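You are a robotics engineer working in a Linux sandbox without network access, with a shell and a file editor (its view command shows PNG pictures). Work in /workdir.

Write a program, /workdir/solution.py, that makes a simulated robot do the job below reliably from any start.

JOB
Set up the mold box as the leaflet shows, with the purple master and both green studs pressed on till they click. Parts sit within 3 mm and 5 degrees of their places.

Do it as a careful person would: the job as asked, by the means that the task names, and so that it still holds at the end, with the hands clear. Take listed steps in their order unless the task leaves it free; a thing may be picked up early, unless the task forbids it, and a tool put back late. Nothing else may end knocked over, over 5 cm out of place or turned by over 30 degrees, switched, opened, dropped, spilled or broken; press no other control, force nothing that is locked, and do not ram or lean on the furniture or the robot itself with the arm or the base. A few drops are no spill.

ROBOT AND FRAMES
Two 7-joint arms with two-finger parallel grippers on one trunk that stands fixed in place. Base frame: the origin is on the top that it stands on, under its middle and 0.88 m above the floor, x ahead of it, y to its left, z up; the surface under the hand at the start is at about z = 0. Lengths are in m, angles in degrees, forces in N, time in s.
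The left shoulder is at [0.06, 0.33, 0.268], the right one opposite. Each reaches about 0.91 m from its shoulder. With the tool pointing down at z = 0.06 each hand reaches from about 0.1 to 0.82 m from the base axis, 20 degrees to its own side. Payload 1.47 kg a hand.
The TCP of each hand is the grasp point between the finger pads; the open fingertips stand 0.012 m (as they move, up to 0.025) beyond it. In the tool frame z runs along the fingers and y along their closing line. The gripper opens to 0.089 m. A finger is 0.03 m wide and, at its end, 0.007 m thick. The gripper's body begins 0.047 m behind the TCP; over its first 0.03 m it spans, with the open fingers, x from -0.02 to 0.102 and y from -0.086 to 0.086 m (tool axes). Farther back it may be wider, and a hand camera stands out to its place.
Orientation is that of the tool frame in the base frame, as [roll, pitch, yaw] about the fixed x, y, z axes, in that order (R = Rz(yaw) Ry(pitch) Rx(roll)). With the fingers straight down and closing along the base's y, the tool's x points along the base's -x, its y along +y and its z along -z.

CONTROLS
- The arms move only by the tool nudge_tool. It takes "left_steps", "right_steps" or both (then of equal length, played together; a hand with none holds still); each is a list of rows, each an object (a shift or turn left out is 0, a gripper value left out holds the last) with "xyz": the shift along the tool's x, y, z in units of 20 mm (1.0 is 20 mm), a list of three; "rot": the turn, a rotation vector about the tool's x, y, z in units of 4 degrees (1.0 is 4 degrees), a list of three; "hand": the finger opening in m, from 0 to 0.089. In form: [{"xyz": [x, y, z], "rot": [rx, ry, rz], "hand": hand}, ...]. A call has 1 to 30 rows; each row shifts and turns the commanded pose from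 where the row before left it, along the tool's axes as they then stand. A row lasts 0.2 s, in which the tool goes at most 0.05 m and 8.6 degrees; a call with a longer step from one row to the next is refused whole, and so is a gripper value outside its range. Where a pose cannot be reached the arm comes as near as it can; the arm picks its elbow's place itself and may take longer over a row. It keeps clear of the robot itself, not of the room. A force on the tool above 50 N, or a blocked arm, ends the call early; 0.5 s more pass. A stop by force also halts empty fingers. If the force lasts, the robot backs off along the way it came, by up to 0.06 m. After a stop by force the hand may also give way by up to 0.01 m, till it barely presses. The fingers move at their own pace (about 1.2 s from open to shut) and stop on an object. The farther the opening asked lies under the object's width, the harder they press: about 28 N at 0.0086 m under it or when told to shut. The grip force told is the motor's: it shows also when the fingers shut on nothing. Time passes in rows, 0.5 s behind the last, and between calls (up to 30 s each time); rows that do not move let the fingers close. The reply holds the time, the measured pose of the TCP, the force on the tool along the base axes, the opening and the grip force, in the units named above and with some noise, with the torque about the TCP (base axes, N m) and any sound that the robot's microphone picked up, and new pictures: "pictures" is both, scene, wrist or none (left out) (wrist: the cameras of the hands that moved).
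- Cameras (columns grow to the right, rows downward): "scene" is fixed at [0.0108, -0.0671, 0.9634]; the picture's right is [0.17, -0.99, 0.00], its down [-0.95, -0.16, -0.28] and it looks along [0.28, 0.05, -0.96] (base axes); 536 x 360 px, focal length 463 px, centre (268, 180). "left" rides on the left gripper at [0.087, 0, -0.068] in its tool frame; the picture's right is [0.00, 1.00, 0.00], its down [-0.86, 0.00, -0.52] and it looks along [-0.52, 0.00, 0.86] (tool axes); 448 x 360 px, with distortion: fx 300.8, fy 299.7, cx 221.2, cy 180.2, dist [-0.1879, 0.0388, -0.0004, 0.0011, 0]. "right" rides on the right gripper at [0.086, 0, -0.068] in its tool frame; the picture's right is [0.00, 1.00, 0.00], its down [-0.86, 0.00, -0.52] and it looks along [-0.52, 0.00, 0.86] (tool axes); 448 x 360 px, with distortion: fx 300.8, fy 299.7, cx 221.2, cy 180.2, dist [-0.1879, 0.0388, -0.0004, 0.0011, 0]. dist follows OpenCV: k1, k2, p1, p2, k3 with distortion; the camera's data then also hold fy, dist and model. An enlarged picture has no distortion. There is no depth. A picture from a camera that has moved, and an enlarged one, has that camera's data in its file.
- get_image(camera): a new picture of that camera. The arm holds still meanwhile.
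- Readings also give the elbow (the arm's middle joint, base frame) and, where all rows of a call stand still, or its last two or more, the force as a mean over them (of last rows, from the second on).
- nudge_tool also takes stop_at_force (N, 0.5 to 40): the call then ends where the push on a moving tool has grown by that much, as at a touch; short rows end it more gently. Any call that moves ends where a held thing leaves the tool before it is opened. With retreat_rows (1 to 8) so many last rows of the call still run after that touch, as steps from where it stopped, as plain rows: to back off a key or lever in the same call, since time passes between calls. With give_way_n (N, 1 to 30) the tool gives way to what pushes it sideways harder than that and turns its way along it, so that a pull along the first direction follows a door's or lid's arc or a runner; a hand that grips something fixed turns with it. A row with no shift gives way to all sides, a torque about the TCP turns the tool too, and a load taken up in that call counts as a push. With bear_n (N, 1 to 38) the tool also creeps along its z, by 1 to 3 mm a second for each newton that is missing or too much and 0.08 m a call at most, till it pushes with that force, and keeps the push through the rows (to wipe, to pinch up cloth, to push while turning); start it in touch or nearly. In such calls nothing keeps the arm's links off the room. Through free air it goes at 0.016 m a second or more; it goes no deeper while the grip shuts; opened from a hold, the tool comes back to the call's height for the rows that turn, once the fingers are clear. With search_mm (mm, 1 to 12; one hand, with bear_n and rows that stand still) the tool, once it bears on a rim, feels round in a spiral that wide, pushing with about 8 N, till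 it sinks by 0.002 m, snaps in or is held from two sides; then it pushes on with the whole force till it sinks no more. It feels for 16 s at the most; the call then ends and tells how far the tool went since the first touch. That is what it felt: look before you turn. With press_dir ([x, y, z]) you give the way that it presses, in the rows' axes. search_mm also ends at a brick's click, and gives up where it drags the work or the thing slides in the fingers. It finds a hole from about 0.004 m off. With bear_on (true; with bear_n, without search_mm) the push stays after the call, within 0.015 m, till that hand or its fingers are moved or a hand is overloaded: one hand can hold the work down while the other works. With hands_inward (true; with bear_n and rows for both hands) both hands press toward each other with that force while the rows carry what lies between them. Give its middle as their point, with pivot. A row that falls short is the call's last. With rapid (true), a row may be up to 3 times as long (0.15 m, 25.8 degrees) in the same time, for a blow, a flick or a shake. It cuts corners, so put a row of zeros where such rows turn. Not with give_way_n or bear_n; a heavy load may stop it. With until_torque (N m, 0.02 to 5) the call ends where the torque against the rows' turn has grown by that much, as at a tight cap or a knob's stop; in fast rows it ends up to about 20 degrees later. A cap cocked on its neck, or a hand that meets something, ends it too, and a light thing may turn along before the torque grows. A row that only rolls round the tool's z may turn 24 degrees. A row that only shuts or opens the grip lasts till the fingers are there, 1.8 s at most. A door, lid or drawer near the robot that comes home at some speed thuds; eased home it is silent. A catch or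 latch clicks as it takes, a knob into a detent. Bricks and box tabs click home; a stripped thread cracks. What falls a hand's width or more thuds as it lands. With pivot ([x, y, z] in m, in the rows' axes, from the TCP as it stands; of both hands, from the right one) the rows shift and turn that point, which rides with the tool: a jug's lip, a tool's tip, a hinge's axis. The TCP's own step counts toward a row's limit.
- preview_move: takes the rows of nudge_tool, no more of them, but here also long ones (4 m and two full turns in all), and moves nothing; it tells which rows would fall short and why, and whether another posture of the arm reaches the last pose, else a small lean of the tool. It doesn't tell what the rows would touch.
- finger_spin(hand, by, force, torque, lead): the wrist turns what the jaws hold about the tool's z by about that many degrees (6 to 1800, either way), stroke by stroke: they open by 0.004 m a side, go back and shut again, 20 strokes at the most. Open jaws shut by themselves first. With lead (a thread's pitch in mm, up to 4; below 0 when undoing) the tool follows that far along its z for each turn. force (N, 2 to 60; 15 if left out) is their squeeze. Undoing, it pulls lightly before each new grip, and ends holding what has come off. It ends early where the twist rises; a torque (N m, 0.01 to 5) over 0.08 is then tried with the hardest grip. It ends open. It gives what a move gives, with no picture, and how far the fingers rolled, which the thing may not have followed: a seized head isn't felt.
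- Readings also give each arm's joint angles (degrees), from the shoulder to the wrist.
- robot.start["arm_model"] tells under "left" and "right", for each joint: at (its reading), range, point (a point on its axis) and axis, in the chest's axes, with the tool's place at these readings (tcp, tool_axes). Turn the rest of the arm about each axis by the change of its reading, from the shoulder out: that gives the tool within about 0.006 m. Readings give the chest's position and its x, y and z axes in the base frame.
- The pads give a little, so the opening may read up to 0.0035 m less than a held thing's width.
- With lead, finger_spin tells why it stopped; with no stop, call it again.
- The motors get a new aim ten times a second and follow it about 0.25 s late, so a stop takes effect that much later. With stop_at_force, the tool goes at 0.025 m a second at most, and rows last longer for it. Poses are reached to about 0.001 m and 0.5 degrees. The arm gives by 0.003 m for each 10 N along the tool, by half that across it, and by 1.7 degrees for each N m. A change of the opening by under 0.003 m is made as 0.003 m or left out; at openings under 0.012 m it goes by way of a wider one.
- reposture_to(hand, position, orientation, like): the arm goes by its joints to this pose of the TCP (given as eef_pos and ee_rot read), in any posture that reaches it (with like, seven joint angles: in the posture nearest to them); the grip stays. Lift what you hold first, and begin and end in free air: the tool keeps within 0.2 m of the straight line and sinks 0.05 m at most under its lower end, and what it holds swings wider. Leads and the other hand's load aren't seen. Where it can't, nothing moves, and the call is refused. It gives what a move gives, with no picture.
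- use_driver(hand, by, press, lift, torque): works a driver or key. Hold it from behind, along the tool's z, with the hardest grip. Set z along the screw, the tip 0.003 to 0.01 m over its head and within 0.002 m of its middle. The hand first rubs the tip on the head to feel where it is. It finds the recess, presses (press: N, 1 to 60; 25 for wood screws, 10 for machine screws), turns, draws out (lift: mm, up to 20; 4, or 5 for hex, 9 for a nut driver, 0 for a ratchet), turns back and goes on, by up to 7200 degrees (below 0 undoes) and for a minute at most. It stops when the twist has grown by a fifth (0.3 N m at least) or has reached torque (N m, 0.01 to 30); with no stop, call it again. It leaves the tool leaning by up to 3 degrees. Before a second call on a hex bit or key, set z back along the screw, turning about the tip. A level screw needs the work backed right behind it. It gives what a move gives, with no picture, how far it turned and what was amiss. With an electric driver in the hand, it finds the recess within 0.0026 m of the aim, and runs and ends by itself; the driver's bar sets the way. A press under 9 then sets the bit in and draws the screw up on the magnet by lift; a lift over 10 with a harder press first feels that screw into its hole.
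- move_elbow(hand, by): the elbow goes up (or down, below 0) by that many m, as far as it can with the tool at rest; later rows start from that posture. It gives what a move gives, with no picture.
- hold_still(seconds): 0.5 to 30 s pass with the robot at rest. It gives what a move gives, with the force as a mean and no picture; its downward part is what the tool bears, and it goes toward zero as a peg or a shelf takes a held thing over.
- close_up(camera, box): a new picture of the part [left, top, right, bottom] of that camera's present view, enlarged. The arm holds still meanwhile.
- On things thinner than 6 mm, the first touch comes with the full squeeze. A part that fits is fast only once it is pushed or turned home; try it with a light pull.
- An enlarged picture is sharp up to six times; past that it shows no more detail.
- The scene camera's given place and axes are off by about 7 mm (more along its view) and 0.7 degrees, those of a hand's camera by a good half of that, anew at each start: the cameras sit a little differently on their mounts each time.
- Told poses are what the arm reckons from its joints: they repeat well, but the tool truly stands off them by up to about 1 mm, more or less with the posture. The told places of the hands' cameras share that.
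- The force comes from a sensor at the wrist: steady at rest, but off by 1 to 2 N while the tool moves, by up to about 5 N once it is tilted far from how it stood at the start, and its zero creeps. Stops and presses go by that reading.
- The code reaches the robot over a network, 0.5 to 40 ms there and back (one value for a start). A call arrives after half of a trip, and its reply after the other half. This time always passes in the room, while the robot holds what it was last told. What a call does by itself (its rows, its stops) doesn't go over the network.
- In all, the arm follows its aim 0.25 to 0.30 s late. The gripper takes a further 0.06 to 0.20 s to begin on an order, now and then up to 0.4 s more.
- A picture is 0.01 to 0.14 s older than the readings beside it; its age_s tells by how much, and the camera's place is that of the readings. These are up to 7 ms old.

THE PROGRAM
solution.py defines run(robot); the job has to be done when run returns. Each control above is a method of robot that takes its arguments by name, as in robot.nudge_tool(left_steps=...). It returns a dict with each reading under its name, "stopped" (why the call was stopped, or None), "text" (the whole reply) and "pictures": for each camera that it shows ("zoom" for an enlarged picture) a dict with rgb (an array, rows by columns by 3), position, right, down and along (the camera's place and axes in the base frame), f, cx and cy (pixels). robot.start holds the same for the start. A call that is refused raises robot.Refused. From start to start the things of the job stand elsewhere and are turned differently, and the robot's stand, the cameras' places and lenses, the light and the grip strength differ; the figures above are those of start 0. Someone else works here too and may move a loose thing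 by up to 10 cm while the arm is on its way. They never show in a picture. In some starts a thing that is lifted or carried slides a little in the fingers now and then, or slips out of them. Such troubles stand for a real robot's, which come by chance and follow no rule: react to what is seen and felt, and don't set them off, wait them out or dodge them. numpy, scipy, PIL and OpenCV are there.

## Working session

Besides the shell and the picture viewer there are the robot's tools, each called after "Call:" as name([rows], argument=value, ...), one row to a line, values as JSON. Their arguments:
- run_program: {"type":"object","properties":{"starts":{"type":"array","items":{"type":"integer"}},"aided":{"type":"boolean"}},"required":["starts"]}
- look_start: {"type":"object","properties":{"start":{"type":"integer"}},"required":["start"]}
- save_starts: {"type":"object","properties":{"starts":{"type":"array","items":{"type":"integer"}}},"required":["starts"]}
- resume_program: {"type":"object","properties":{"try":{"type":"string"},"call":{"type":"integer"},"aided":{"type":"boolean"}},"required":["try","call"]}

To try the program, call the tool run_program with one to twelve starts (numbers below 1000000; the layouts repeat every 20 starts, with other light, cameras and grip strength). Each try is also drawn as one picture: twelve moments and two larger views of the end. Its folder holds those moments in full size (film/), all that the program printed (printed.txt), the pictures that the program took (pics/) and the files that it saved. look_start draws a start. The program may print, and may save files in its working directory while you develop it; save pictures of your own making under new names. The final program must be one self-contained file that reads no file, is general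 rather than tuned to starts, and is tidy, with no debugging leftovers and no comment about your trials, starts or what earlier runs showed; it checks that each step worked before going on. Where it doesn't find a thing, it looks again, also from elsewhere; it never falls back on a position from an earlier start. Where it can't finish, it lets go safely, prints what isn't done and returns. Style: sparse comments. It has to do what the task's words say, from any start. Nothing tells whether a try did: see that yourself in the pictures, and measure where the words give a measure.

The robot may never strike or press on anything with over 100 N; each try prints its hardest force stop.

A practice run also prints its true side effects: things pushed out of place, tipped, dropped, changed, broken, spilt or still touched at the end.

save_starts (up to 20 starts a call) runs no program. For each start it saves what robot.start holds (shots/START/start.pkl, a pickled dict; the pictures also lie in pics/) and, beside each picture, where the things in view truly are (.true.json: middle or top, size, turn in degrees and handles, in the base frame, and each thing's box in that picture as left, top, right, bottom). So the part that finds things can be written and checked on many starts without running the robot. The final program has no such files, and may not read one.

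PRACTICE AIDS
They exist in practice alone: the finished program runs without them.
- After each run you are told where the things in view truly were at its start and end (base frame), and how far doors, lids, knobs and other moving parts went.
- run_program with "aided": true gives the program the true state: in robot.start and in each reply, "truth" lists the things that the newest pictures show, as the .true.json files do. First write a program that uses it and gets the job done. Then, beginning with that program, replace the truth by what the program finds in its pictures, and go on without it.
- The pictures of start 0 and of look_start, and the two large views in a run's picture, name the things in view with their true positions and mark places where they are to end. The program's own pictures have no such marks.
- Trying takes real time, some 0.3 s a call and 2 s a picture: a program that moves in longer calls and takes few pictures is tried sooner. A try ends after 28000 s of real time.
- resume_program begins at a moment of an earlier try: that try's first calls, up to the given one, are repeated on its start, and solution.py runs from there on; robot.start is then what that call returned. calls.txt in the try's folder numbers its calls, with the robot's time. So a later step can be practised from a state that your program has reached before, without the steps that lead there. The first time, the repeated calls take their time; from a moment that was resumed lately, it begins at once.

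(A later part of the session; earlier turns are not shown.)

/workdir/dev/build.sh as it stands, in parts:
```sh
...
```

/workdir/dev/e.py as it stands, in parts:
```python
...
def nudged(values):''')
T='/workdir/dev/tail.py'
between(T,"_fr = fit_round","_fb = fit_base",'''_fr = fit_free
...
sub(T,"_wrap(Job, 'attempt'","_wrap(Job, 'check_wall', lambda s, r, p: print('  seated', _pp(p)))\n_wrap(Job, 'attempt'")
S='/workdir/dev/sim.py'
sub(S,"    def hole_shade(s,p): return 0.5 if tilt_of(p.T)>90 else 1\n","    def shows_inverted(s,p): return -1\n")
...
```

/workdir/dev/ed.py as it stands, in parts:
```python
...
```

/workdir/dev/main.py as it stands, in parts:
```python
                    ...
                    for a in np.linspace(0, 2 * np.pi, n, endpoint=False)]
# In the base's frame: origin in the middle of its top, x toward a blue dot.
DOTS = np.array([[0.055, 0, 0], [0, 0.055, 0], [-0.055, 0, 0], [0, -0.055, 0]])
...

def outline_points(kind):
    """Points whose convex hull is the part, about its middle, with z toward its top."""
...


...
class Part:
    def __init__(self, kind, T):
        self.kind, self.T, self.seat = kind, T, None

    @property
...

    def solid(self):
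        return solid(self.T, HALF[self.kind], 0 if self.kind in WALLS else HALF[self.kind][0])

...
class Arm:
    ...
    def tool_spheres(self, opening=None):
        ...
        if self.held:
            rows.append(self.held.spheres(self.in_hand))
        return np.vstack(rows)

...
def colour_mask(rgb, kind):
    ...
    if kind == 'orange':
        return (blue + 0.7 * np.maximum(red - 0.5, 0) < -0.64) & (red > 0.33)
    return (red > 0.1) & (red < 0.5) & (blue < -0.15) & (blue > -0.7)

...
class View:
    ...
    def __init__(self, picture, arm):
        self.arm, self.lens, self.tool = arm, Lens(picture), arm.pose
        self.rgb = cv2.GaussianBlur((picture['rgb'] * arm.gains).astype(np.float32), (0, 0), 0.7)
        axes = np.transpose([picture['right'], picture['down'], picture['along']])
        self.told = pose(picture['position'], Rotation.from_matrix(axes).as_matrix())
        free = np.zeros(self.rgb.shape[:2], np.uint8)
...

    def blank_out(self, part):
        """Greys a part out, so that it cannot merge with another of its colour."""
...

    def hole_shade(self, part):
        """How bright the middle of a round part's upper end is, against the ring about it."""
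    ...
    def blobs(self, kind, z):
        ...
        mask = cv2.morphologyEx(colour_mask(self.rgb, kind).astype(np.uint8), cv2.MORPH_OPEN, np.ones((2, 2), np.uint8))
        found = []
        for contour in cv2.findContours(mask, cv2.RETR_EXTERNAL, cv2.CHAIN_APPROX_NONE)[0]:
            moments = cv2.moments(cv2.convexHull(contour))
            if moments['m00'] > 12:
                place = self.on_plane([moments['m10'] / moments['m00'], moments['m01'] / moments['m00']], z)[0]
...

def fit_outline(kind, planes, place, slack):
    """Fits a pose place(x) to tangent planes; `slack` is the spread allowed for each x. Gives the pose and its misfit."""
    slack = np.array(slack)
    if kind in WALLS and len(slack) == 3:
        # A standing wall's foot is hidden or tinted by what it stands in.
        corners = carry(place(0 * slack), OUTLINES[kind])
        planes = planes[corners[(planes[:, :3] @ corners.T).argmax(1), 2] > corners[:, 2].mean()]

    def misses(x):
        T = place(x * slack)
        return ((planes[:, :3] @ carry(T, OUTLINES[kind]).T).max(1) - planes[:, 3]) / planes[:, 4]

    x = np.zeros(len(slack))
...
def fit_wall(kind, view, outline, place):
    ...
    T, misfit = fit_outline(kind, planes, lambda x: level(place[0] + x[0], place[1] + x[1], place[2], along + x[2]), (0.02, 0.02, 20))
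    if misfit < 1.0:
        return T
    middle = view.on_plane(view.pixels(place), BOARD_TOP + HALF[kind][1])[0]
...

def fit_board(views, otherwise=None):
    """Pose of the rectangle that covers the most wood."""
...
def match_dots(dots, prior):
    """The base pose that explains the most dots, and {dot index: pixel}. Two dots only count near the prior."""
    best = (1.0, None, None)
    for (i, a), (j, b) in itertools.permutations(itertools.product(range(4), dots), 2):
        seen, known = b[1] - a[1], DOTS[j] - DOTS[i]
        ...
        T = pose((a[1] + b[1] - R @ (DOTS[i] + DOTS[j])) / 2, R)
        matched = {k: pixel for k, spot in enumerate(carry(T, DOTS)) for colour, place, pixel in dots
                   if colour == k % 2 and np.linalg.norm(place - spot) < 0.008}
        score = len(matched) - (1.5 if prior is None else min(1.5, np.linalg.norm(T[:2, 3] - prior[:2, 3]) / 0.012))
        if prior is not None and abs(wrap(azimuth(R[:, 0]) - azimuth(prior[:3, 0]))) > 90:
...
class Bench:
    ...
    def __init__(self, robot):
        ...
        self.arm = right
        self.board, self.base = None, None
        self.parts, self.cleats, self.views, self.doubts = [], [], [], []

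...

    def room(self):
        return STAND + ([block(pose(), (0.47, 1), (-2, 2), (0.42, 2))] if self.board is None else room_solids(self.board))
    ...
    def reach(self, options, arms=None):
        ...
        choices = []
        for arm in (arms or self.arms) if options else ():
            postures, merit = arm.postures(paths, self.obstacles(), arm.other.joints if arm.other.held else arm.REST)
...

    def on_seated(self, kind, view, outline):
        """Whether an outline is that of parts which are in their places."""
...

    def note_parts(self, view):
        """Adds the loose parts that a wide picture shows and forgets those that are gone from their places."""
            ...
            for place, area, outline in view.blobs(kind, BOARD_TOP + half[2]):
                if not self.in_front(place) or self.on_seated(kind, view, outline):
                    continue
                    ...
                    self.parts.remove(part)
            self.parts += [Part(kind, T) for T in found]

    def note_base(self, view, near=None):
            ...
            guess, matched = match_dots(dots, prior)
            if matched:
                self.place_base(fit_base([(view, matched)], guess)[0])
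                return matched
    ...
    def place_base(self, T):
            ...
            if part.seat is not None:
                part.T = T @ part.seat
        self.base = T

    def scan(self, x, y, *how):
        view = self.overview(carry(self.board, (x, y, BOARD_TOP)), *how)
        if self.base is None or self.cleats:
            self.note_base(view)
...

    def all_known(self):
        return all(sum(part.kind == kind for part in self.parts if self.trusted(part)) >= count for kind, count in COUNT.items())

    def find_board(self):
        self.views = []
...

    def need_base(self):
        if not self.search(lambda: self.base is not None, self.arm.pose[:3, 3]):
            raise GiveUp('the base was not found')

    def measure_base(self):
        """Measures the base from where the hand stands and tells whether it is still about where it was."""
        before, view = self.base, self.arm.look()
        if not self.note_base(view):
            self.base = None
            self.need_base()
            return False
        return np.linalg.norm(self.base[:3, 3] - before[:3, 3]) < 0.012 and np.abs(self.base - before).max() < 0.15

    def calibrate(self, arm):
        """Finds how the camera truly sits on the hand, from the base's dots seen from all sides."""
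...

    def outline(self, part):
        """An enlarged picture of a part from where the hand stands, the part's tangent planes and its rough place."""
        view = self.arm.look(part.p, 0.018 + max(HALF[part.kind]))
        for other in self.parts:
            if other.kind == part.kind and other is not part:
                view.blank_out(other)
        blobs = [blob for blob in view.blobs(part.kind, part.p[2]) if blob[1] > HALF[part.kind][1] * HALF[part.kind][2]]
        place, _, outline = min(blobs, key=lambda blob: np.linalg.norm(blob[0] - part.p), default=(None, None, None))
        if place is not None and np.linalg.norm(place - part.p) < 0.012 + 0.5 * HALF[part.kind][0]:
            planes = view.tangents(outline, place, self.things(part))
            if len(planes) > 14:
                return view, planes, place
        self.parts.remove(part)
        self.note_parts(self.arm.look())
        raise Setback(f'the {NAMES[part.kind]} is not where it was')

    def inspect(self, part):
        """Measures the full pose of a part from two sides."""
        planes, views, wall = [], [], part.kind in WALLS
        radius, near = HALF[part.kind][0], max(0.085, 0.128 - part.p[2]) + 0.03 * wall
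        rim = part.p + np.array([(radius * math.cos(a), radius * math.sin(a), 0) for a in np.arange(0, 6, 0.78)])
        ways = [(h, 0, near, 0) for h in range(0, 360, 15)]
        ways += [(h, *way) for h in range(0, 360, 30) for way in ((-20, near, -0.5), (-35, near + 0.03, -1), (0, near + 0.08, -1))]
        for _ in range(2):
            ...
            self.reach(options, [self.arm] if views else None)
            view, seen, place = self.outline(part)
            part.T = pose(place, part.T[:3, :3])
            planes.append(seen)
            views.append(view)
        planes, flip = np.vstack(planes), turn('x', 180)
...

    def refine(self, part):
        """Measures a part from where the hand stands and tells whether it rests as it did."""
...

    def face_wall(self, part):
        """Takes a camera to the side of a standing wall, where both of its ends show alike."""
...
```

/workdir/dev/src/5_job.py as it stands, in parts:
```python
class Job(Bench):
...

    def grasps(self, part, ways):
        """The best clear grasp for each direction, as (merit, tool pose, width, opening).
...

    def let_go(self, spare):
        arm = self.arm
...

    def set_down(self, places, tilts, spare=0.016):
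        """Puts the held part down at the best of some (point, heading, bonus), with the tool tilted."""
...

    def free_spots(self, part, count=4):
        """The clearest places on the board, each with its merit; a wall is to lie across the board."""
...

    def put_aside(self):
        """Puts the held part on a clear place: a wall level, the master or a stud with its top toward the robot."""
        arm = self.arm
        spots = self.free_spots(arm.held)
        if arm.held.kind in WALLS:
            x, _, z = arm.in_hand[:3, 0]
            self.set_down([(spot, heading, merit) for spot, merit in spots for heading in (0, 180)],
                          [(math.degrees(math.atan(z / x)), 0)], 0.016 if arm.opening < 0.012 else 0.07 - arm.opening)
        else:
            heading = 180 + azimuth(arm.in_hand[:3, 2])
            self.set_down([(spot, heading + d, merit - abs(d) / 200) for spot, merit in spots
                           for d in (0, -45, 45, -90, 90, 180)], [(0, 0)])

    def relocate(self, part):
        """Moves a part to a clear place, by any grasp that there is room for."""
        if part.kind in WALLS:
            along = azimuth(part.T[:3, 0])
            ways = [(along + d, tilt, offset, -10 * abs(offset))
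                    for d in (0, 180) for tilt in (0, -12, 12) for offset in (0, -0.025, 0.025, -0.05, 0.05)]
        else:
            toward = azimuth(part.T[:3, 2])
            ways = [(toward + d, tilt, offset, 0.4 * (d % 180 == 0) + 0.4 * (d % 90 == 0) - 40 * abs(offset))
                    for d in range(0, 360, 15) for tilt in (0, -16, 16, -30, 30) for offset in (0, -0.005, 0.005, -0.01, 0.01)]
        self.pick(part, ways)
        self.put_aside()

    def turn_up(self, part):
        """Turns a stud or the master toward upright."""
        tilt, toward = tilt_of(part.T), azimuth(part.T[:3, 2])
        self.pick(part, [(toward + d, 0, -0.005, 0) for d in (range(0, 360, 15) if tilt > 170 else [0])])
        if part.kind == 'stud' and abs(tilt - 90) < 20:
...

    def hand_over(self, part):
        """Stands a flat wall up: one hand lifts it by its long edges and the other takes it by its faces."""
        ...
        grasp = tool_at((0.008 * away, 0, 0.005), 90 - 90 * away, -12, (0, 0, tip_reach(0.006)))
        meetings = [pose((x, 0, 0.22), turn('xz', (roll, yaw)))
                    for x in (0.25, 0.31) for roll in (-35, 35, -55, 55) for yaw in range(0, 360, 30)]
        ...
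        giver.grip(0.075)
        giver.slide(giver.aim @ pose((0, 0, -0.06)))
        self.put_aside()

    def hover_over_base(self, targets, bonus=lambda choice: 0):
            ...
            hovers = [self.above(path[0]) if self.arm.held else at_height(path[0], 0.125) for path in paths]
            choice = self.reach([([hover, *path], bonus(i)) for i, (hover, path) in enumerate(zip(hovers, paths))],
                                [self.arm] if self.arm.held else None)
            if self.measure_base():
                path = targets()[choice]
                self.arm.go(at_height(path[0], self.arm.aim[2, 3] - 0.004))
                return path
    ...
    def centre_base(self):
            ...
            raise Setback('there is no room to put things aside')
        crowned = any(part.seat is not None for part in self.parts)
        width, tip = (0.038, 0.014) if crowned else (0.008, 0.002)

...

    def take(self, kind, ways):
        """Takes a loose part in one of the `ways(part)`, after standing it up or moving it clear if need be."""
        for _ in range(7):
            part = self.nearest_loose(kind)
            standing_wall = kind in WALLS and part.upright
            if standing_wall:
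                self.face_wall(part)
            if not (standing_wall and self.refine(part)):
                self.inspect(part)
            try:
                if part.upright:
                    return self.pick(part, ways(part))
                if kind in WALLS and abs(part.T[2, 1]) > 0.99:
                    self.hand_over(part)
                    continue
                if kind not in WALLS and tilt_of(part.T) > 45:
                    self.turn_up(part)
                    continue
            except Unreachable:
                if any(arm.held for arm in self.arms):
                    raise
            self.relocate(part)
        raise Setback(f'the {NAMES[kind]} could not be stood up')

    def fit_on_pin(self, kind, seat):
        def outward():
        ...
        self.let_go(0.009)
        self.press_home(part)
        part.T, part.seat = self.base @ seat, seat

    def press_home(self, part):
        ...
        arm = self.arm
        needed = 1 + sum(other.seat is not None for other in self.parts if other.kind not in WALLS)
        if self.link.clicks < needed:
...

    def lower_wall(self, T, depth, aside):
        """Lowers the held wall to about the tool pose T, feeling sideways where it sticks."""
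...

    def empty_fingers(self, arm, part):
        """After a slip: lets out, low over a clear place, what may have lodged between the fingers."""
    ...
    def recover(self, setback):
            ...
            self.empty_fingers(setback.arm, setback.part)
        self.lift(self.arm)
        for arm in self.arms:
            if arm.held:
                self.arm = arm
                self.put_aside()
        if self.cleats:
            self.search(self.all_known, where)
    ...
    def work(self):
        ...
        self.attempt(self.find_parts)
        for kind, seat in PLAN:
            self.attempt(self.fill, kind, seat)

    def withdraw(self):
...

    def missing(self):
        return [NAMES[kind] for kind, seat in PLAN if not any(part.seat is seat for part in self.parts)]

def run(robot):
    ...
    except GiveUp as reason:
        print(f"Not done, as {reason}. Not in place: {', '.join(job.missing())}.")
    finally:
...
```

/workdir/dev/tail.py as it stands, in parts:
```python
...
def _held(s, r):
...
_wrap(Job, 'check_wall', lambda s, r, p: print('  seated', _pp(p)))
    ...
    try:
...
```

```bash
cd /workdir/dev; cat fake.py | head -70; cat > t5.py <<'E'
from off import *
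import fake
j=fake.make(4)
j=j[0] if isinstance(j,tuple) else j
a=j.arms[0]
for q in ([24,-52,4,108,27,100,-133],[33.4,-26.9,3.4,109.2,13.2,85,-133.9],[0,-40,0,80,0,100,-150]):
    c,r=a.chain.spheres(np.radians([q]),a.tool_spheres())
    print([ (i,round(float((distance([s],c[0])-r).min()),3),int((distance([s],c[0])-r).argmin())) for i,s in enumerate(STAND[:4])])
    o,ro=a.other.chain.spheres(np.radians([[15.8,-56.1,36.4,134.1,13.7,77.4,42.3]]),a.other.tool_spheres())
    d=np.linalg.norm(c[0][:,None]-o[0],axis=-1)-r[:,None]-ro
    print(d.min(),np.unravel_index(d.argmin(),d.shape), c[0][8])
E
python3 t5.py
```

```text
import sys,pickle,types
sys.path.insert(0,'/workdir/dev')
import main
from main import *
import truth
np.set_printoptions(precision=4, suppress=True, linewidth=200)
KN={'paperweight master':'master','locating stud':'stud','blue wall':'blue','orange wall':'orange'}
class Robot:
    class Refused(Exception): pass
    def __init__(s,n): s.start=dict(pickle.load(open(f'/workdir/shots/{n}/start.pkl','rb')))
def setq(arm,q):
    r=arm.link.readings=dict(arm.link.readings); T=arm.chain.forward(q[None])[2][0]
    r[arm.side+'_joint angles']=np.degrees(q).tolist(); r[arm.side+'_eef_pos']=T[:3,3].tolist()
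    r[arm.side+'_ee_rot']=Rotation.from_matrix(T[:3,:3]).as_euler('xyz',degrees=True).tolist(); arm.aim=T
def travel(self,goal,solids,T=None):
    self.route(goal,solids); setq(self,goal)
def slide(self,T,step=0.03,stop=None):
    q=self.joints[None]
    for t in np.linspace(0,1,5)[1:]:
        q,e=self.chain.solve(q,pose(self.aim[:3,3]*(1-t)+t*T[:3,3],T[:3,:3])[None],10)
    setq(self,q[0]); return False
def grip(self,w):
    self.link.readings=dict(self.link.readings); self.link.readings[self.side+'_grip_width']=w if w else 0.014
Arm.travel,Arm.slide,Arm.grip=travel,slide,grip
def make(n,parts=True):
    j=Job(Robot(n)); c,yaw=truth.board(n); j.board=level(*c,0,yaw)
    for t in truth.things(n):
        if t['name']=='grooved base': j.base=level(*t['centre'][:2],0.027,t['yaw']+90)
        if t['name'] in KN:
            k=KN[t['name']]
            if k in WALLS: T=level(*t['centre'],t['yaw'])
            else: T=pose(t['centre'],turn('yz',(t['tilt'],t['yaw']-90 if t['tilt']==90 else 180)))
            if not any(np.linalg.norm(p.p-T[:3,3])<0.01 for p in j.parts): j.parts.append(Part(k,T))
    j.cleats=[solid(at_height(p.T,0.01),(0.031,0.0095,0.01)) for p in j.parts if p.kind in WALLS]
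    for a in j.arms: setq(a,a.REST); a.calibrated=True
    return j
def why(j,arm,T,n=60):
    """best-of constraints for a pose"""
    goals=np.repeat(T[None],n,0); q,_=arm.chain.solve(arm.random.uniform(*arm.SEEDS,(n,7)),goals,30)
    mid=(arm.chain.low+arm.chain.high)/2; q=(q-mid+np.pi)%(2*np.pi)-np.pi+mid
    q,e=arm.chain.solve(q,goals,5); m=arm.chain.margin(q)
    c,r=arm.chain.spheres(q,BODY_SPHERES); o,orr=arm.other.chain.spheres(arm.REST[None],arm.other.tool_spheres()[::3])
    room=distance(j.obstacles(),c[:,4:])-r[4:]
    ac=(np.linalg.norm(c[:,:,None]-o[0],axis=-1)-r[:,None]-orr).min((1,2))
    own=(np.linalg.norm(c[:,12:,None]-c[:,None,:5],axis=-1)-r[12:,None]-r[:5]).min((1,2))
    g=arm.clearance(q,j.obstacles(),BODY_SPHERES,arm.REST)
    s=np.where(e>0,np.minimum((g-0.003)/0.01,(m-6)/8),-99); i=s.argmax()
    return '%s q %s margin %.0f ease %.3f room %.3f(sphere %d) across %.3f own %.3f'%(arm.side,np.degrees(q[i]).round(),m[i],e[i],room[i].min(),room[i].argmin()+4,ac[i],own[i])
def from_run(run,i=-1):
    d=pickle.load(open(f'/workdir/runs/{run}/views.pkl','rb'))[i]
    j=make(int(run.split('start')[1])%20); j.board,j.base=d['board'],d['base']; j.parts=[]
    for k,T,s in d['parts']:
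        p=Part(k,T); p.seat=s; j.parts.append(p)
    return j
[(0, 0.109, 19), (1, 0.249, 0), (2, 0.245, 0), (3, 0.067, 13)]
0.09260116654473456 (np.int64(48), np.int64(13)) [0.0865 0.2875 0.7449]
[(0, 0.184, 19), (1, 0.251, 0), (2, 0.248, 0), (3, 0.12, 11)]
0.05673480583543275 (np.int64(48), np.int64(19)) [0.2495 0.1764 0.6756]
[(0, 0.204, 0), (1, 0.249, 0), (2, 0.242, 0), (3, 0.138, 8)]
0.2645013192413254 (np.int64(0), np.int64(62)) [0.0728 0.3299 0.8385]
```

```bash
cd /workdir/dev; cp -r src src_019; cat > e1.py <<'E'
from ed import *
# ---- geometry
between(G,"RINGS = ","# In the base's","""# Along and across a wall.
FEELING = 0.001 * np.array([(0, 0), (0, 2), (0, -2), (0, 0), (2.5, 0), (-2.5, 0), (0, 3.5), (0, -3.5), (0, 0), (5, 0), (-5, 0), (0, 0)])
""")
sub(G,"self.kind, self.T, self.seat = kind, T, None\n","self.kind, self.T, self.seat, self.drift = kind, T, None, 0.0\n")
sub(G,"""    def solid(self):
        return solid(""","""    def sit(self, base, seat, drift=0.0):
        \"\"\"Counts the part as in its seat, off by `drift` along its groove.\"\"\"
        self.T, self.seat, self.drift = base @ seat @ pose((drift, 0, 0)), seat, drift

    def solid(self):
        return solid(""")
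# ---- vision
sub(V,"""        return (blue + 0.7 * np.maximum(red - 0.5, 0) < -0.64) & (red > 0.33)
""","""        sheen = (rgb[..., 0] > 180) & (rgb[..., 0] - rgb[..., 1] > 46) & (blue < 0)
        return sheen | (blue + 0.7 * np.maximum(red - 0.5, 0) < -0.64) & (red > 0.33)
""")
sub(V,"""(0, 0), 0.7)
""","""(0, 0), 0.7)
        self.rgb *= 200 / np.percentile(self.rgb.max(-1), 90)
""")
between(V,"    def blank_out","    def hole_shade",'''    def cover(self, part, scale):
        """The pixels that a part, enlarged about its middle, takes up."""
        corners, blank = self.pixels(carry(part.T, scale * OUTLINES[part.kind])), np.zeros(self.free.shape, np.uint8)
        return cv2.fillConvexPoly(blank, cv2.convexHull(corners.astype(np.int32)), 1) if np.abs(corners).max() < 3000 else blank

    def share_on(self, outline, parts, scale):
        """The share of an outline that lies on some parts."""
        cover = sum((self.cover(part, scale) for part in parts), np.zeros(self.free.shape, np.uint8))
        u, v = outline.astype(int).T
        return np.mean(cv2.dilate(cover, np.ones((11, 11)))[v, u] > 0)

    def blank_out(self, part):
        """Greys a part out, so that it cannot merge with another of its colour."""
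        cover = self.cover(part, 1.12)
        self.rgb[cover > 0] = 128
        self.free &= cv2.dilate(cover, np.ones((7, 7))) == 0

''')
between(V,"def fit_outline","    def misses",'''def fit_outline(kind, planes, place, slack):
    """Fits a pose place(x) to tangent planes; `slack` is the spread allowed for each x. Gives the pose and its misfit."""
    slack = np.array(slack)
    start = place(0 * slack)
    if kind in WALLS and len(slack) == 3 and tilt_of(start) < 15:
        # A standing wall's foot is hidden or tinted by what it stands in.
        corners = carry(start, OUTLINES[kind])
        planes = planes[corners[(planes[:, :3] @ corners.T).argmax(1), 2] > start[2, 3]]
        if len(planes) < 6:
            return start, np.inf

''')
between(V,"    if misfit < 1.0:\n        return T","def fit_board","""    return T if misfit < 1.0 else pose(place, turn('xz', (90, along)))


""")
sub(V,"""{dot index: pixel}. Two dots only count near the prior.\"\"\"
    best = (1.0, None, None)
""","""{dot index: pixel}. One or two only count near the prior.\"\"\"
    def matches(T, within):
        return {k: pixel for k, spot in enumerate(carry(T, DOTS)) for colour, place, pixel in dots
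                if colour == k % 2 and np.linalg.norm(place - spot) < within}

    best = (1.0, prior, None if prior is None else matches(prior, 0.005))
""")
sub(V,"""        matched = {k: pixel for k, spot in enumerate(carry(T, DOTS)) for colour, place, pixel in dots
                   if colour == k % 2 and np.linalg.norm(place - spot) < 0.008}
""","""        matched = matches(T, 0.008)
""")
# ---- bench
sub(B,"self.board, self.base = None, None\n","self.board, self.base, self.base_seen = None, None, False\n")
sub(B,"""    def room(self):""","""    def seated(self, kind):
        return [part for part in self.parts if part.kind == kind and part.seat is not None]

    def room(self):""")
sub(B,"""        for arm in (arms or self.arms) if options else ():""","""        arms = arms or [arm for arm in self.arms if arm.held] or self.arms
        for arm in arms if options else ():""")
between(B,"    def on_seated","    def note_parts","")
sub(B,"""            found = []
            for place, area""","""            found = []
            for part in self.seated(kind) if kind in WALLS else ():
                view.blank_out(part)
            for place, area""")
sub(B,"self.on_seated(kind, view, outline):","view.share_on(outline, self.seated(kind), 1.2) > 0.7:")
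sub(B,"""                part.T = T @ part.seat
        self.base = T
""","""                part.sit(T, part.seat, part.drift)
        self.base, self.base_seen = T, True
""")
sub(B,"if self.base is None or self.cleats:","if not self.base_seen or self.cleats:")
between(B,"    def need_base","    def calibrate",'''    def need_base(self):
        if not self.search(lambda: self.base_seen, (self.arm.pose if self.base is None else self.base)[:3, 3]):
            raise GiveUp('the base was not found')

    def measure_base(self):
        """Measures the base from where the hand stands and tells whether it is still about where it was."""
        before = self.base
        self.base_seen = bool(self.note_base(self.arm.look()))
        return self.base_seen and np.linalg.norm(self.base[:3, 3] - before[:3, 3]) < 0.012 and np.abs(self.base - before).max() < 0.15

''')
sub(B,"""            if matched:
                sightings.append""","""            if matched and len(matched) > 1:
                sightings.append""")
sub(B,"""            self.base = None
            raise Setback('too few""","""            self.base_seen = False
            raise Setback('too few""")
between(B,"    def outline","    def inspect",'''    def outline(self, part):
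        """An enlarged picture of a part from where the hand stands, the part's tangent planes and its rough place."""
        x, y, z = HALF[part.kind]
        view = self.arm.look(part.p, 0.018 + max(x, z))
        for other in self.parts:
            if other.kind == part.kind and other is not part:
                view.blank_out(other)
        blobs = view.blobs(part.kind, part.p[2])
        place, _, outline = min((blob for blob in blobs if blob[1] > y * z), key=lambda blob: np.linalg.norm(blob[0] - part.p),
                                default=(None, None, None))
        if place is None or np.linalg.norm(place - part.p) > (0.06 if part.kind in WALLS else 0.012 + 0.5 * x):
            return view, [], place
        if part.kind in WALLS:
            # Other things and the sheen cut a wall's patch into pieces.
            outline = np.vstack([outline] + [piece for _, area, piece in blobs if area > 2e-5 and view.share_on(piece, [part], 1) > 0.9])
        return view, view.tangents(outline, place, self.things(part)), place

    def lose(self, part):
        self.parts.remove(part)
        self.note_parts(self.arm.look())
        raise Setback(f'the {NAMES[part.kind]} is not where it was')

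''')
sub(B,"max(0.085, 0.128 - part.p[2]) + 0.03 * wall","0.16 if wall else max(0.085, 0.128 - part.p[2])")
sub(B,"""            view, seen, place = self.outline(part)
""","""            view, seen, place = self.outline(part)
            if len(seen) < 15:
                self.lose(part)
""")
between(B,"    def refine","    def face_wall",'''    def refine(self, part, lengthwise=0.01):
        """Measures a part from where the hand stands and gives the misfit to resting as it did."""
        start, planes = part.T, self.outline(part)[1]
        if len(planes) < 15:
            return np.inf
        frame = turn('z', azimuth(start[:3, 0]))
        turning = 5 if tilt_of(start) > 45 or part.kind in WALLS else 1e-3
        T, misfit = fit_outline(part.kind, planes, lambda x: pose(start[:3, 3] + frame[:, :2] @ x[:2], turn('z', x[2]) @ start[:3, :3]),
                                (lengthwise, 0.01, turning))
        if np.linalg.norm(T[:3, 3] - start[:3, 3]) > 0.015:
            return np.inf
        part.T = T
        return misfit

''')
open(B,'a').write('''    def sits(self, part):
        """Measures a wall against its seat from where the hand stands."""
        misfit = self.refine(part)
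        miss = np.linalg.inv(self.base @ part.seat) @ part.T
        along, across, _ = miss[:3, 3]
        part.sit(self.base, part.seat, along if part.kind == 'blue' else 0)
        return misfit < 1.2 and abs(along) < 0.004 and abs(across) < 0.003 and abs(azimuth(miss[:3, 0])) < 3

    def check_box(self):
        """Checks the walls last put in, from a corner or two; one that is amiss counts as loose again."""
        for kind in WALLS[::-1]:
            suspects = self.seated(kind)
            for corner in (45, 135):
                if suspects:
                    heading = azimuth(self.base[:3, 0]) + corner
                    view = self.overview(self.base[:3, 3] + (0, 0, 0.02), 20, (heading, heading + 180), distance=0.26)
                    self.note_base(view)
                    suspects = [part for part in suspects if not self.sits(part)]
            for part in suspects:
                print(f'A {NAMES[kind]} does not sit right.')
                part.seat = None
            if self.seated(kind):
                return

''')
# ---- job
between(J,"    def grasps","    def let_go",'''    def finger_room(self, T, width, solids):
        """The merit and the opening of a grasp at T, if the hand has room there."""
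        lowest = min(carry(T, (x, y, tip_reach(width)))[2] for x in (-0.015, 0.015) for y in (-width / 2, width / 2))
        near = [s for s in solids if s[0][2, 3] + np.abs(s[0][2, :3]) @ s[1] > lowest - 0.001]
        for spare in (0.018, 0.011, 0.006):
            opening = min(0.089, width + spare)
            gap = sphere_gap(near, np.vstack([BODY_SPHERES, finger_spheres(opening)]), T)
            if gap > 0.003 or (spare < 0.01 and gap > 0.0005):
                return min(gap, 0.008) / 0.02 + 20 * spare, opening
        return -np.inf, None

    def grasps(self, part, ways):
        """The best clear grasp for each direction, as (merit, tool pose, width, opening).

        A way is (heading, tilt, where along the tool's x the part is to sit, bonus)."""
        corners, bottom, solids, best = carry(part.T, OUTLINES[part.kind]), part.bottom, self.obstacles(part), {}
        tips = [TIP_HEIGHT[part.kind]]
        if part.kind == 'stud' and len(ways) > 100:
            tips += [0.0055, BOARD_TOP + 0.0012]
        for (heading, tilt, offset, bonus), tip in itertools.product(ways, tips):
            width = np.ptp(corners @ turn('z', heading)[:, 1])
            T = tool_at(part.p, heading, tilt, (offset, 0, tip_reach(width)))
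            corner = min(carry(T, (x, 0, tip_reach(width)))[2] for x in (-0.015, 0.015))
            higher = bottom + max(tip - part.p[2], 0.002 - corner)
            if part.kind == 'stud':
                bonus -= 250 * max(0, higher + 0.004) if higher < 0.0035 else np.inf
            T = moved(T, (0, 0, higher))
            merit, opening = self.finger_room(T, width, solids)
            merit += bonus - abs(tilt) / 15
            if merit > best.get((heading, tilt), [-np.inf])[0]:
                best[heading, tilt] = merit, T, width, opening
        return list(best.values())

    def stray_grasps(self, part):
        """Clear grasps on a wall in any pose, by its faces or by its long edges."""
        solids, found = self.obstacles(part), []
        for axis, sign, pitch, along in itertools.product((1, 2), (1, -1), (0, -15, 15, -30, 30), (0.043, 0.022, 0)):
            y, width = sign * part.T[:3, axis], 2 * HALF[part.kind][axis]
            if abs(y[2]) > 0.75:
                continue
            down = (y[2] * y - (0, 0, 1)) / math.sqrt(1 - y[2] ** 2)
            R = np.c_[np.cross(y, down), y, down] @ turn('y', pitch)
            point = part.p + along * part.T[:3, 0] * np.sign(part.T[:3, 0] @ R[:, 0])
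            for rank, deep in enumerate((-0.003, -0.012) if axis == 1 else (0.008, 0.004, 0.001)):
                T = pose(point - R[:, 2] * (tip_reach(width) - deep), R)
                merit, opening = self.finger_room(T, width, solids)
                if opening:
                    merit += 15 * along * (1 if axis == 2 else -1) + (axis == 1 and part.T[2, 2] > 0)
                    found.append((merit - 0.25 * rank - angle_between(R[:, 2], (0, 0, -1)) / 30, T, width, opening))
                    break
        return found

    def pick(self, part, grasps):
        name, wall = NAMES[part.kind], part.kind in WALLS
        hover = max(0.125, part.bottom + (0.15 if wall else 0.07))

        def path(T):
            back = T @ pose((0, 0, -0.04)) if wall else moved(T, (0, 0, 0.04))
            return [at_height(back, max(hover, back[2, 3] + 0.02)), back, T]

        _, T, width, opening = grasps[self.reach([(path(T), merit) for merit, T, _, _ in grasps])]
        arm, before = self.arm, part.T
        arm.grip(opening)
        # Seen end on, a wall hardly shows its place along its length.
        if self.refine(part, 1e-5 if wall else 0.01) > (2.5 if wall else 1.2):
            self.lose(part)
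        above, back, T = path(T if wall and not part.upright else part.T @ np.linalg.inv(before) @ T)
        arm.go(moved(above, (0, 0, -0.01)))
        if arm.slide(back, 0.005, stop=5) or (arm.slide(T, 0.005, stop=5) and arm.pose[2, 3] > T[2, 3] + 0.002):
            raise Setback(f'the fingers met something at the {name}')
        arm.grip(0)
        if not 2 * min(HALF[part.kind]) - 0.003 < arm.opening < width + 0.0035:
            arm.grip(opening)
            raise Setback(f'the fingers missed the {name}')
        arm.held, arm.in_hand = part, between_pads(part.kind, np.linalg.inv(arm.pose) @ part.T, arm.opening)
        self.lift(arm)

''')
between(J,"    def set_down","    def free_spots",'''    def set_down(self, places, tilts, roll=0):
        """Puts the held part down at the best of some (point, heading, bonus), with the tool tilted."""
        arm, options = self.arm, []
        part = arm.held
        for (point, heading, bonus), (tilt, extra) in itertools.product(places, tilts):
            T = tool_at(point, heading, tilt, arm.in_hand[:3, 3]) @ pose(R=turn('x', roll))
            T = moved(T, (0, 0, point[2] - Part(part.kind, T @ arm.in_hand).bottom))
            options.append(([self.above(T), T], bonus + extra))
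        T = options[self.reach(options, [arm])][0][1]
        if not arm.slide(moved(T, (0, 0, 0.012)), 0.005, stop=5) and not arm.slide(moved(T, (0, 0, -0.03)), 0.001, stop=2.5):
            raise Setback(f'nothing bore the {NAMES[part.kind]}')
        self.let_go(0.016)
        part.T = settled(Part(part.kind, T @ arm.in_hand))
        self.lift(arm)

''')
between(J,"    def put_aside","    def turn_up",'''    def put_aside(self):
        """Puts the held part on a clear place: a wall level, the master or a stud with its top toward the robot."""
        arm = self.arm
        spots = self.free_spots(arm.held)
        if arm.held.kind in WALLS:
            pitch = wrap(math.degrees(math.atan2(arm.in_hand[2, 0], arm.in_hand[0, 0])), 180)
            # Held by its faces and not right way up, it is laid flat.
            topple = arm.opening < 0.012 and arm.in_hand[2, 2] > -0.7
            self.set_down([(spot, heading, merit) for spot, merit in spots for heading in (0, 180)],
                          [(pitch, 0), (0, -9)] if abs(pitch) < 46 else [(0, 0)], 20 * topple)
        else:
            heading = 180 + azimuth(arm.in_hand[:3, 2])
            self.set_down([(spot, heading + d, merit - abs(d) / 200) for spot, merit in spots
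                           for d in (0, -45, 45, -90, 90, 180)], [(0, 0)])

    def relocate(self, part):
        """Moves a part to a clear place, by any grasp that there is room for; a wall is stood up there."""
        if part.kind in WALLS:
            self.pick(part, self.stray_grasps(part))
            if self.arm.opening > 0.012:
                self.hand_over()
        else:
            toward = azimuth(part.T[:3, 2])
            self.pick(part, self.grasps(part, [
                (toward + d, tilt, offset, 0.4 * (d % 180 == 0) + 0.4 * (d % 90 == 0) - 40 * abs(offset))
                for d in range(0, 360, 15) for tilt in (0, -16, 16, -30, 30) for offset in (0, -0.005, 0.005, -0.01, 0.01)]))
        self.put_aside()

''')
sub(J,"self.pick(part, [(toward + d, 0, -0.005, 0) for d in (range(0, 360, 15) if tilt > 170 else [0])])","self.pick(part, self.grasps(part, [(toward + d, 0, -0.005, 0) for d in (range(0, 360, 15) if tilt > 170 else [0])]))")
between(J,"    def hand_over","        meetings = ",'''    def hand_over(self):
        """Passes a wall that is held by its long edges to the other hand, which takes it by its faces."""
        giver, taker, part = self.arm, self.arm.other, self.arm.held
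        holding = np.linalg.inv(giver.in_hand)
        away = -np.sign(giver.in_hand[0, 0])
        along = carry(holding, (0, 0, tip_reach(giver.opening)))[0] + 0.051 * away
        grasp = tool_at((along, 0, 0.005), 90 - 90 * away, -12, (0, 0, tip_reach(0.006)))
''')
sub(J,"""        giver.slide(giver.aim @ pose((0, 0, -0.06)))
        self.put_aside()
""","""        giver.slide(giver.aim @ pose((0, 0, -0.06)))
""")
sub(J,"""            choice = self.reach([([hover, *path], bonus(i)) for i, (hover, path) in enumerate(zip(hovers, paths))],
                                [self.arm] if self.arm.held else None)
""","""            choice = self.reach([([hover, *path], bonus(i)) for i, (hover, path) in enumerate(zip(hovers, paths))])
""")
sub(J,"self.arm.go(at_height(path[0], self.arm.aim[2, 3] - 0.004))","self.arm.go(at_height(path[0], self.arm.aim[2, 3] - 0.004), 0.005, stop=4)")
between(J,"    def take","    def fit_on_pin",'''    def take(self, kind, ways):
        """Takes a loose part in one of the `ways(part)`, after standing it up or moving it clear if need be."""
        for _ in range(7):
            part = self.nearest_loose(kind)
            standing_wall = kind in WALLS and part.upright
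            if standing_wall:
                self.face_wall(part)
            if not standing_wall or self.refine(part) > 1.2:
                self.inspect(part)
            if kind in WALLS and not part.upright:
                raise Setback(f'the {NAMES[kind]} has fallen over')
            try:
                if part.upright:
                    return self.pick(part, self.grasps(part, ways(part)))
                if tilt_of(part.T) > 45:
                    self.turn_up(part)
                    continue
            except Unreachable:
                if self.arm.held:
                    raise
            self.relocate(part)
        raise Setback(f'the {NAMES[kind]} could not be stood up')

''')
sub(J,"""        self.press_home(part)
        part.T, part.seat = self.base @ seat, seat
""","""        self.press_home(part)
        part.sit(self.base, seat)
""")
sub(J,"1 + sum(other.seat is not None for other in self.parts if other.kind not in WALLS)","1 + len(self.seated('master') + self.seated('stud'))")
sub(J,"""        crowned = any(part.seat is not None for part in self.parts)
        width, tip = (0.038, 0.014) if crowned else""","""        width, tip = (0.038, 0.014) if self.seated('master') else""")
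between(J,"    def lower_wall","    def empty_fingers",'''    def feel_down(self, T, z):
        """Lowers the held wall at about T until the hand is under z, feeling sideways where it sticks."""
        arm = self.arm
        for step in FEELING:
            goal = moved(T, turn('z', azimuth(T[:3, 0]))[:, :2] @ step)
            arm.slide(at_height(goal, arm.aim[2, 3]), 0.005, stop=8)
            arm.slide(at_height(goal, z - 0.008), 0.002, stop=7)
            if arm.pose[2, 3] < z:
                return True
        return False

    def lower_wall(self, T, seat):
        """Lowers the held wall into its seat, for which the tool's pose is about T."""
        arm, crossing = self.arm, self.arm.held.kind == 'orange'
        depth = 2 * HALF['blue'][2] if crossing else GROOVE_DEPTH
        # A touch beside its place gives the height to reach, however deep the wall hangs in the fingers.
        beside = moved(T, self.base[:3, :3] @ (0.25 * seat[:3, 3] * (1, 1, 0) + 0.01 * crossing * seat[:3, 0]))
        arm.go(at_height(beside, arm.aim[2, 3]), 0.005, stop=4)
        if not (arm.slide(moved(beside, (0, 0, depth + 0.012)), 0.005, stop=4)
                or arm.slide(moved(beside, (0, 0, depth - 0.007)), 0.003, stop=3)) or arm.pose[2, 3] > T[2, 3] + depth + 0.02:
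            return False
        floor = arm.pose[2, 3] - depth
        arm.rise(arm.pose[2, 3] + 0.003)
        if crossing:
            # Aimed at the slots where they are, it then draws the blue walls into line.
            first, second = sorted(self.seated('blue'), key=lambda part: part.seat[0, 3])
            slots = self.base @ seat @ level(0, (first.drift + second.drift) / 2, 0, math.degrees((second.drift - first.drift) / 0.08))
            if not self.feel_down(slots @ np.linalg.inv(self.base @ seat) @ T, floor + 0.02):
                return False
            first.drift = second.drift = 0.0
        return self.feel_down(T, floor + 0.003)

    def fit_wall(self, kind, seat):
        self.take(kind, lambda part: [(azimuth(part.T[:3, 0]) + flip, tilt, 0, 0) for flip in (0, 180) for tilt in (0, -18, 18)])
        arm, part = self.arm, self.arm.held
        T, = self.hover_over_base(lambda: [[self.base @ seat @ level(0, 0, 0, flip) @ np.linalg.inv(arm.in_hand)] for flip in (0, 180)])
        if not self.lower_wall(T, seat):
            raise Setback(f'the {NAMES[kind]} did not go into its groove')
        self.let_go(0.01)
        part.sit(self.base, seat)

    def missing(self):
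        return [(kind, seat) for kind, seat in PLAN if not any(part.seat is seat for part in self.parts)]

    def advance(self):
        """Checks the box, then does the next thing. Tells whether there was nothing left to do."""
        self.check_box()
        if not self.missing():
            return True
        kind, seat = self.missing()[0]
        strays = [part for part in self.resting() if part.kind in WALLS and part.seat is None
                  and (not part.upright or (part.kind != kind and np.linalg.norm(part.p - self.base[:3, 3]) < 0.09))]
        if kind not in WALLS:
            self.centre_base()
            self.fit_on_pin(kind, seat)
        elif strays:
            for part in strays[::-1]:
                self.inspect(part)
            topmost = max(strays, key=lambda part: part.p[2])
            if not topmost.upright or topmost.bottom > BOARD_TOP + 0.006:
                self.relocate(topmost)
        else:
            self.fit_wall(kind, seat)
        return False

''')
sub(J,"""        self.lift(self.arm)
        for arm in self.arms:
            if arm.held:
                self.arm = arm
                self.put_aside()
        if self.cleats:""","""        elif self.arm.held and self.arm.held.kind in WALLS:
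            # It may hang lower in the fingers than it was taken.
            self.arm.rise(self.arm.aim[2, 3] + 0.02, 0.012)
        self.lift(self.arm)
        for arm in self.arms:
            if arm.held:
                self.arm = arm
                self.put_aside()
        if self.cleats:""")
sub(J,"""        for kind, seat in PLAN:
            self.attempt(self.fill, kind, seat)
""","""        if not any(self.attempt(self.advance) for _ in range(24)):
            raise GiveUp('the parts do not stay in their places')
""")
between(J,"    def missing(self):\n        return [NAMES","def run","\n")
sub(J,"', '.join(job.missing())","', '.join(NAMES[kind] for kind, _ in job.missing())")
E
python3 e1.py; tail -32 src/5_job.py
```

```text
            except Setback as trouble:
                print('Setback:', trouble)
                setback = trouble
        raise GiveUp('too many setbacks')

    def work(self):
        self.attempt(self.find_board)
        for arm in self.arms:
            self.attempt(self.calibrate, arm)
        self.attempt(self.find_parts)
        if not any(self.attempt(self.advance) for _ in range(24)):
            raise GiveUp('the parts do not stay in their places')

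    def withdraw(self):
        for arm in self.arms:
            if arm.held:
                self.arm = arm
                with contextlib.suppress(Setback):
                    self.put_aside()
            with contextlib.suppress(Setback):
                self.park(arm)


def run(robot):
    job = Job(robot)
    try:
        job.work()
        print('The mold box is set up.')
    except GiveUp as reason:
        print(f"Not done, as {reason}. Not in place: {', '.join(NAMES[kind] for kind, _ in job.missing())}.")
    finally:
        job.withdraw()
```

```bash
cd /workdir/dev; cat > e2.py <<'E'
from ed import *
sub(J,"""        elif self.arm.held and self.arm.held.kind in WALLS:
            # It may hang lower in the fingers than it was taken.
            self.arm.rise(self.arm.aim[2, 3] + 0.02, 0.012)
""","")
sub(A,"""            rows.append(self.held.spheres(self.in_hand))
""","""            sag = 0.012 if self.held.kind in WALLS else 0
            rows.append(self.held.spheres(moved(self.in_hand, (0, 0, sag))))
""")
sub(B,"""            self.parts += [Part(kind, T) for T in found]
""","""            for part in [Part(kind, T) for T in found]:
                if part.upright or self.lacking(kind):
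                    self.parts.append(part)
""")
between(B,"    def all_known","    def find_board",'''    def lacking(self, kind):
        return sum(part.kind == kind and self.trusted(part) for part in self.parts) < COUNT[kind]

    def all_known(self):
        return not any(map(self.lacking, COUNT))

''')
sub(B,"""        self.parts.remove(part)
        self.note_parts(self.arm.look())
""","""        self.parts.remove(part)
        if part.kind in WALLS and not part.upright:
            self.doubts.append(part.p)
        self.note_parts(self.arm.look())
""")
sub(B,"""                if suspects:
                    heading = azimuth(self.base[:3, 0]) + corner
                    view = self.overview(self.base[:3, 3] + (0, 0, 0.02), 20, (heading, heading + 180), distance=0.26)
                    self.note_base(view)
                    suspects = [part for part in suspects if not self.sits(part)]
""","""                if suspects:
                    heading = azimuth(self.base[:3, 0]) + corner
                    self.note_base(self.overview(self.base[:3, 3] + (0, 0, 0.02), 20, (heading, heading + 180), distance=0.26))
                    suspects = [part for part in suspects if not self.sits(part)]
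""")
T='/workdir/dev/tail.py'
sub(T,"_wrap(Job, 'check_wall', lambda s, r, p: print('  seated', _pp(p)))","_wrap(Bench, 'sits', lambda s, r, p: print('  seated', r, 'drift %.1f' % (p.drift * 1000), DEV['bfit'][1], _pp(p)))")
sub(T,"print('  refine %.2f n%d' % (DEV['misfit'], DEV['n']), _pp(p)))","print('  refine %.2f n%d' % (r, DEV['n']), _pp(p)))")
sub(T,"_wrap(Bench, 'refine', lambda s, r, p:","_wrap(Bench, 'refine', lambda s, r, p, *a:")
sub(T,"print('  base', s.base[:3, 3],","print('  base', r, s.base[:3, 3],")
sub(T,"step.__name__, [x for x in a if isinstance(x, str)],","step.__name__, [k for k, _ in s.missing()[:1]],")
sub(T,"def _sl(","""def _state(s):
    DEV.setdefault('states', {})[DEV['calls']] = pickle.dumps(dict(board=s.board, base=s.base, cleats=s.cleats, clicks=s.link.clicks, arm=s.arm.side, doubts=s.doubts,
        arms=[(a.mount, a.gains, a.aim) for a in s.arms], parts=[(p.kind, p.T, next((i for i, (_, t) in enumerate(PLAN) if t is p.seat), None), p.drift) for p in s.parts]))
    pickle.dump(DEV['states'], open('states.pkl', 'wb'))
_wrap(Job, 'advance', None, _state)
_wrap(Job, 'hand_over', lambda s, r: print('  handed over #%d' % DEV['calls'], s.arm.side, s.arm.opening))
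def restore(robot, name, call):
    first = pickle.load(open('/workdir/runs/%s/start.pkl' % name, 'rb'))
    robot.start = {**first, **robot.start, 'pictures': first['pictures']}
    d = pickle.loads(pickle.load(open('/workdir/runs/%s/states.pkl' % name, 'rb'))[call])
    j = Job(robot); j.board, j.base, j.cleats, j.link.clicks, j.doubts, j.base_seen = d['board'], d['base'], d['cleats'], d['clicks'], d['doubts'], True
    for a, (m, g, aim) in zip(j.arms, d['arms']):
        a.mount, a.gains, a.aim, a.calibrated = m, g, aim, True
        if a.side == d['arm']: j.arm = a
    for k, T, i, drift in d['parts']:
        p = Part(k, T); p.seat, p.drift = None if i is None else PLAN[i][1], drift; j.parts.append(p)
    DEV['calls'] = call
    return j
def _sl(""")
sub(T,"    try:\n        _run(robot)","    try:\n        if 'arm_model' in robot.start: pickle.dump({k: robot.start[k] for k in robot.start if k != 'truth'}, open('start.pkl', 'wb'))\n        _run(robot)")
E
python3 e2.py; ./build.sh; cat sim.py
```

```text
1609 main.py
from fake import *
import traceback,time
_slide=slide
def slide2(self,T,step=0.03,stop=None):
    up={2.5:0.012,3:0.005,7:0.005}.get(stop,0.004 if step==0.0015 else 0)
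    _slide(self,moved(T,(0,0,up))); return bool(up)
def grip2(self,w):
    if not w:
        j=self.job; p=min(j.parts,key=lambda p:np.linalg.norm(p.p-self.aim[:3,3]-0.02*self.aim[:3,2]))
        w=2*HALF[p.kind][1] if np.linalg.norm(p.p-self.aim[:3,3])<0.06 else 0.008
        if p.kind in WALLS and not p.upright: w=0.054
        if self.other.held: w=0.006
    self.link.readings=dict(self.link.readings); self.link.readings[self.side+'_grip_width']=w
Arm.slide,Arm.grip=slide2,grip2
class V:
    def shows_inverted(s,p): return -1
def outline(self,part): main.TRUE=part.T; v=V(); v.eye=carry(self.arm.aim,CAMERA); return v,np.zeros((1,5)),part.p
Bench.outline=outline; main.fit_free=lambda *a:(main.TRUE,0); Arm.preview=lambda s,p:None
Bench.refine=lambda s,p:True; Bench.measure_base=lambda s:True
def press(self,part): self.lift(self.arm)
Job.press_home=press
LOG=[]
_lg=Job.let_go
def lg(self,spare):
    p=self.arm.held; _lg(self,spare); LOG.append(p.kind[0]+self.arm.side[0].upper())
    if p.kind not in WALLS:
        t=tilt_of(p.T); t=0 if t<40 else 90 if t<140 else 180
        b=p.bottom; p.T=pose(p.p,turn('yz',(t,azimuth(p.T[:3,2])))); p.T=moved(p.T,(0,0,b-p.bottom))
Job.let_go=lg
def whole(j):
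    LOG.clear()
    for a in j.arms: a.job=j
    j.arm=j.arms[1]
    try:
        for k,s in PLAN: j.fill(k,s)
        j.park(j.arm); return 'ok '+' '.join(LOG)
    except (Setback,GiveUp) as e:
        tb=traceback.extract_tb(e.__traceback__); f=e.__traceback__; part=None
        while f: part=f.tb_frame.f_locals.get('part',part); f=f.tb_next
        return 'FAIL %s %s %s %s'%(' '.join(LOG),e,[t.name for t in tb[1:]],part and (part.kind,part.p.round(3),round(tilt_of(part.T)),round(azimuth(part.T[:3,2]))))
def one(n): return n,whole(make(n))
if __name__=='__main__':
    from multiprocessing import Pool
    for r in Pool(2).imap(one,[int(a) for a in sys.argv[1:]] or range(20)): print(*r)
```

```bash
cd /workdir/dev; python3 - <<'E'
from ed import *
S='/workdir/dev/sim.py'
sub(S,"np.zeros((1,5))","np.zeros((20,5))")
sub(S,"Bench.refine=lambda s,p:True;","Bench.refine=lambda s,p,*a:0.1; Bench.note_base=lambda *a:{}; Arm.look=lambda *a:None;")
sub(S,"        for k,s in PLAN: j.fill(k,s)\n","        j.base_seen=True\n        for _ in range(20):\n            if j.advance(): break\n")
sub(S,"up={2.5:0.012,3:0.005,7:0.005}","up={2.5:0.03,3:0.007,7:0.005}")
E
time OMP_NUM_THREADS=1 python3 sim.py
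```

```text
0 ok mR sR sR sR sR bR bL oR oR
1 ok mR sR sL sR sR sL bR bL oR oR
2 ok sR mR sR sR sR sR bL bL oR oR
3 ok mL sR sR sR sR sR sR bR bR oR oR
4 FAIL sR mL mL mL mL mL mL mL the master could not be stood up ['advance', 'fit_on_pin', 'take'] ('master', array([0.235, 0.05 , 0.029]), 23, 180)
5 ok mR sR sR sL sL sL sL bL bL oR oR
6 ok mR sR sR sR sL sR sR bR bR oR oR
7 ok mR sR sR sR sR sR bR bR oR oR
8 FAIL mR mR mR mR mR mR mR the master could not be stood up ['advance', 'fit_on_pin', 'take'] ('master', array([0.241, 0.171, 0.03 ]), 25, 180)
9 ok mL sL sL sR sR sR bL bL oR oR
10 FAIL mL mL mL mL mL mL mL the master could not be stood up ['advance', 'fit_on_pin', 'take'] ('master', array([ 0.229, -0.117,  0.028]), 16, 180)
11 ok mR sR sR sL sL bR bL oR oR
12 ok mL sL sR sR sR sR bL bR oR oR
13 ok mR sR sL sR sL bR bR oR oR
14 FAIL mR mR mR mR mR mR mR the master could not be stood up ['advance', 'fit_on_pin', 'take'] ('master', array([ 0.238, -0.03 ,  0.03 ]), 26, 180)
15 ok mL sL sR sL sR bL bR oR oR
16 ok mR sR sL sR sR sL bR bR oR oR
17 ok mR sL sL sR sL bR bL oR oR
18 FAIL mL sL sL sL sL sR sR sR sR sR the stud could not be stood up ['advance', 'fit_on_pin', 'take'] ('stud', array([ 0.305, -0.12 ,  0.019]), 12, 180)
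19 ok mR sR sR sR sR sR sR bR bR oR oR
real	2m14.391s
user	4m8.655s
sys	0m6.084s
```

```bash
cd /workdir/dev; python3 - <<'E'
from ed import *
S='/workdir/dev/sim.py'
between(S,"def lg(","def whole","""def lg(self,spare):
    p=self.arm.held; _lg(self,spare); LOG.append(p.kind[0]+self.arm.side[0].upper())
Job.let_go=lg
_sd=Job.set_down
def sd(self,*a):
    p=self.arm.held; _sd(self,*a)
    if p.kind not in WALLS:
        t=tilt_of(p.T); t=0 if t<40 else 90 if t<140 else 180
        b=p.bottom; p.T=pose(p.p,turn('yz',(t,azimuth(p.T[:3,2])))); p.T=moved(p.T,(0,0,b-p.bottom))
Job.set_down=sd
""")
E
OMP_NUM_THREADS=1 python3 sim.py 4 8 10 14 18; ./build.sh
```

```text
4 ok sR mL mL sL sL sR sR sR sR bL bR oR oR
8 ok mR mR sR sR sR sR bR bR oR oR
10 ok mL mL sR sR sR sR sR bR bL oR oR
14 ok mR mR sR sL sR sR sL bR bL oR oR
18 ok mL sL sL sL sL sR sR bR bR oR oR
1609 main.py
```

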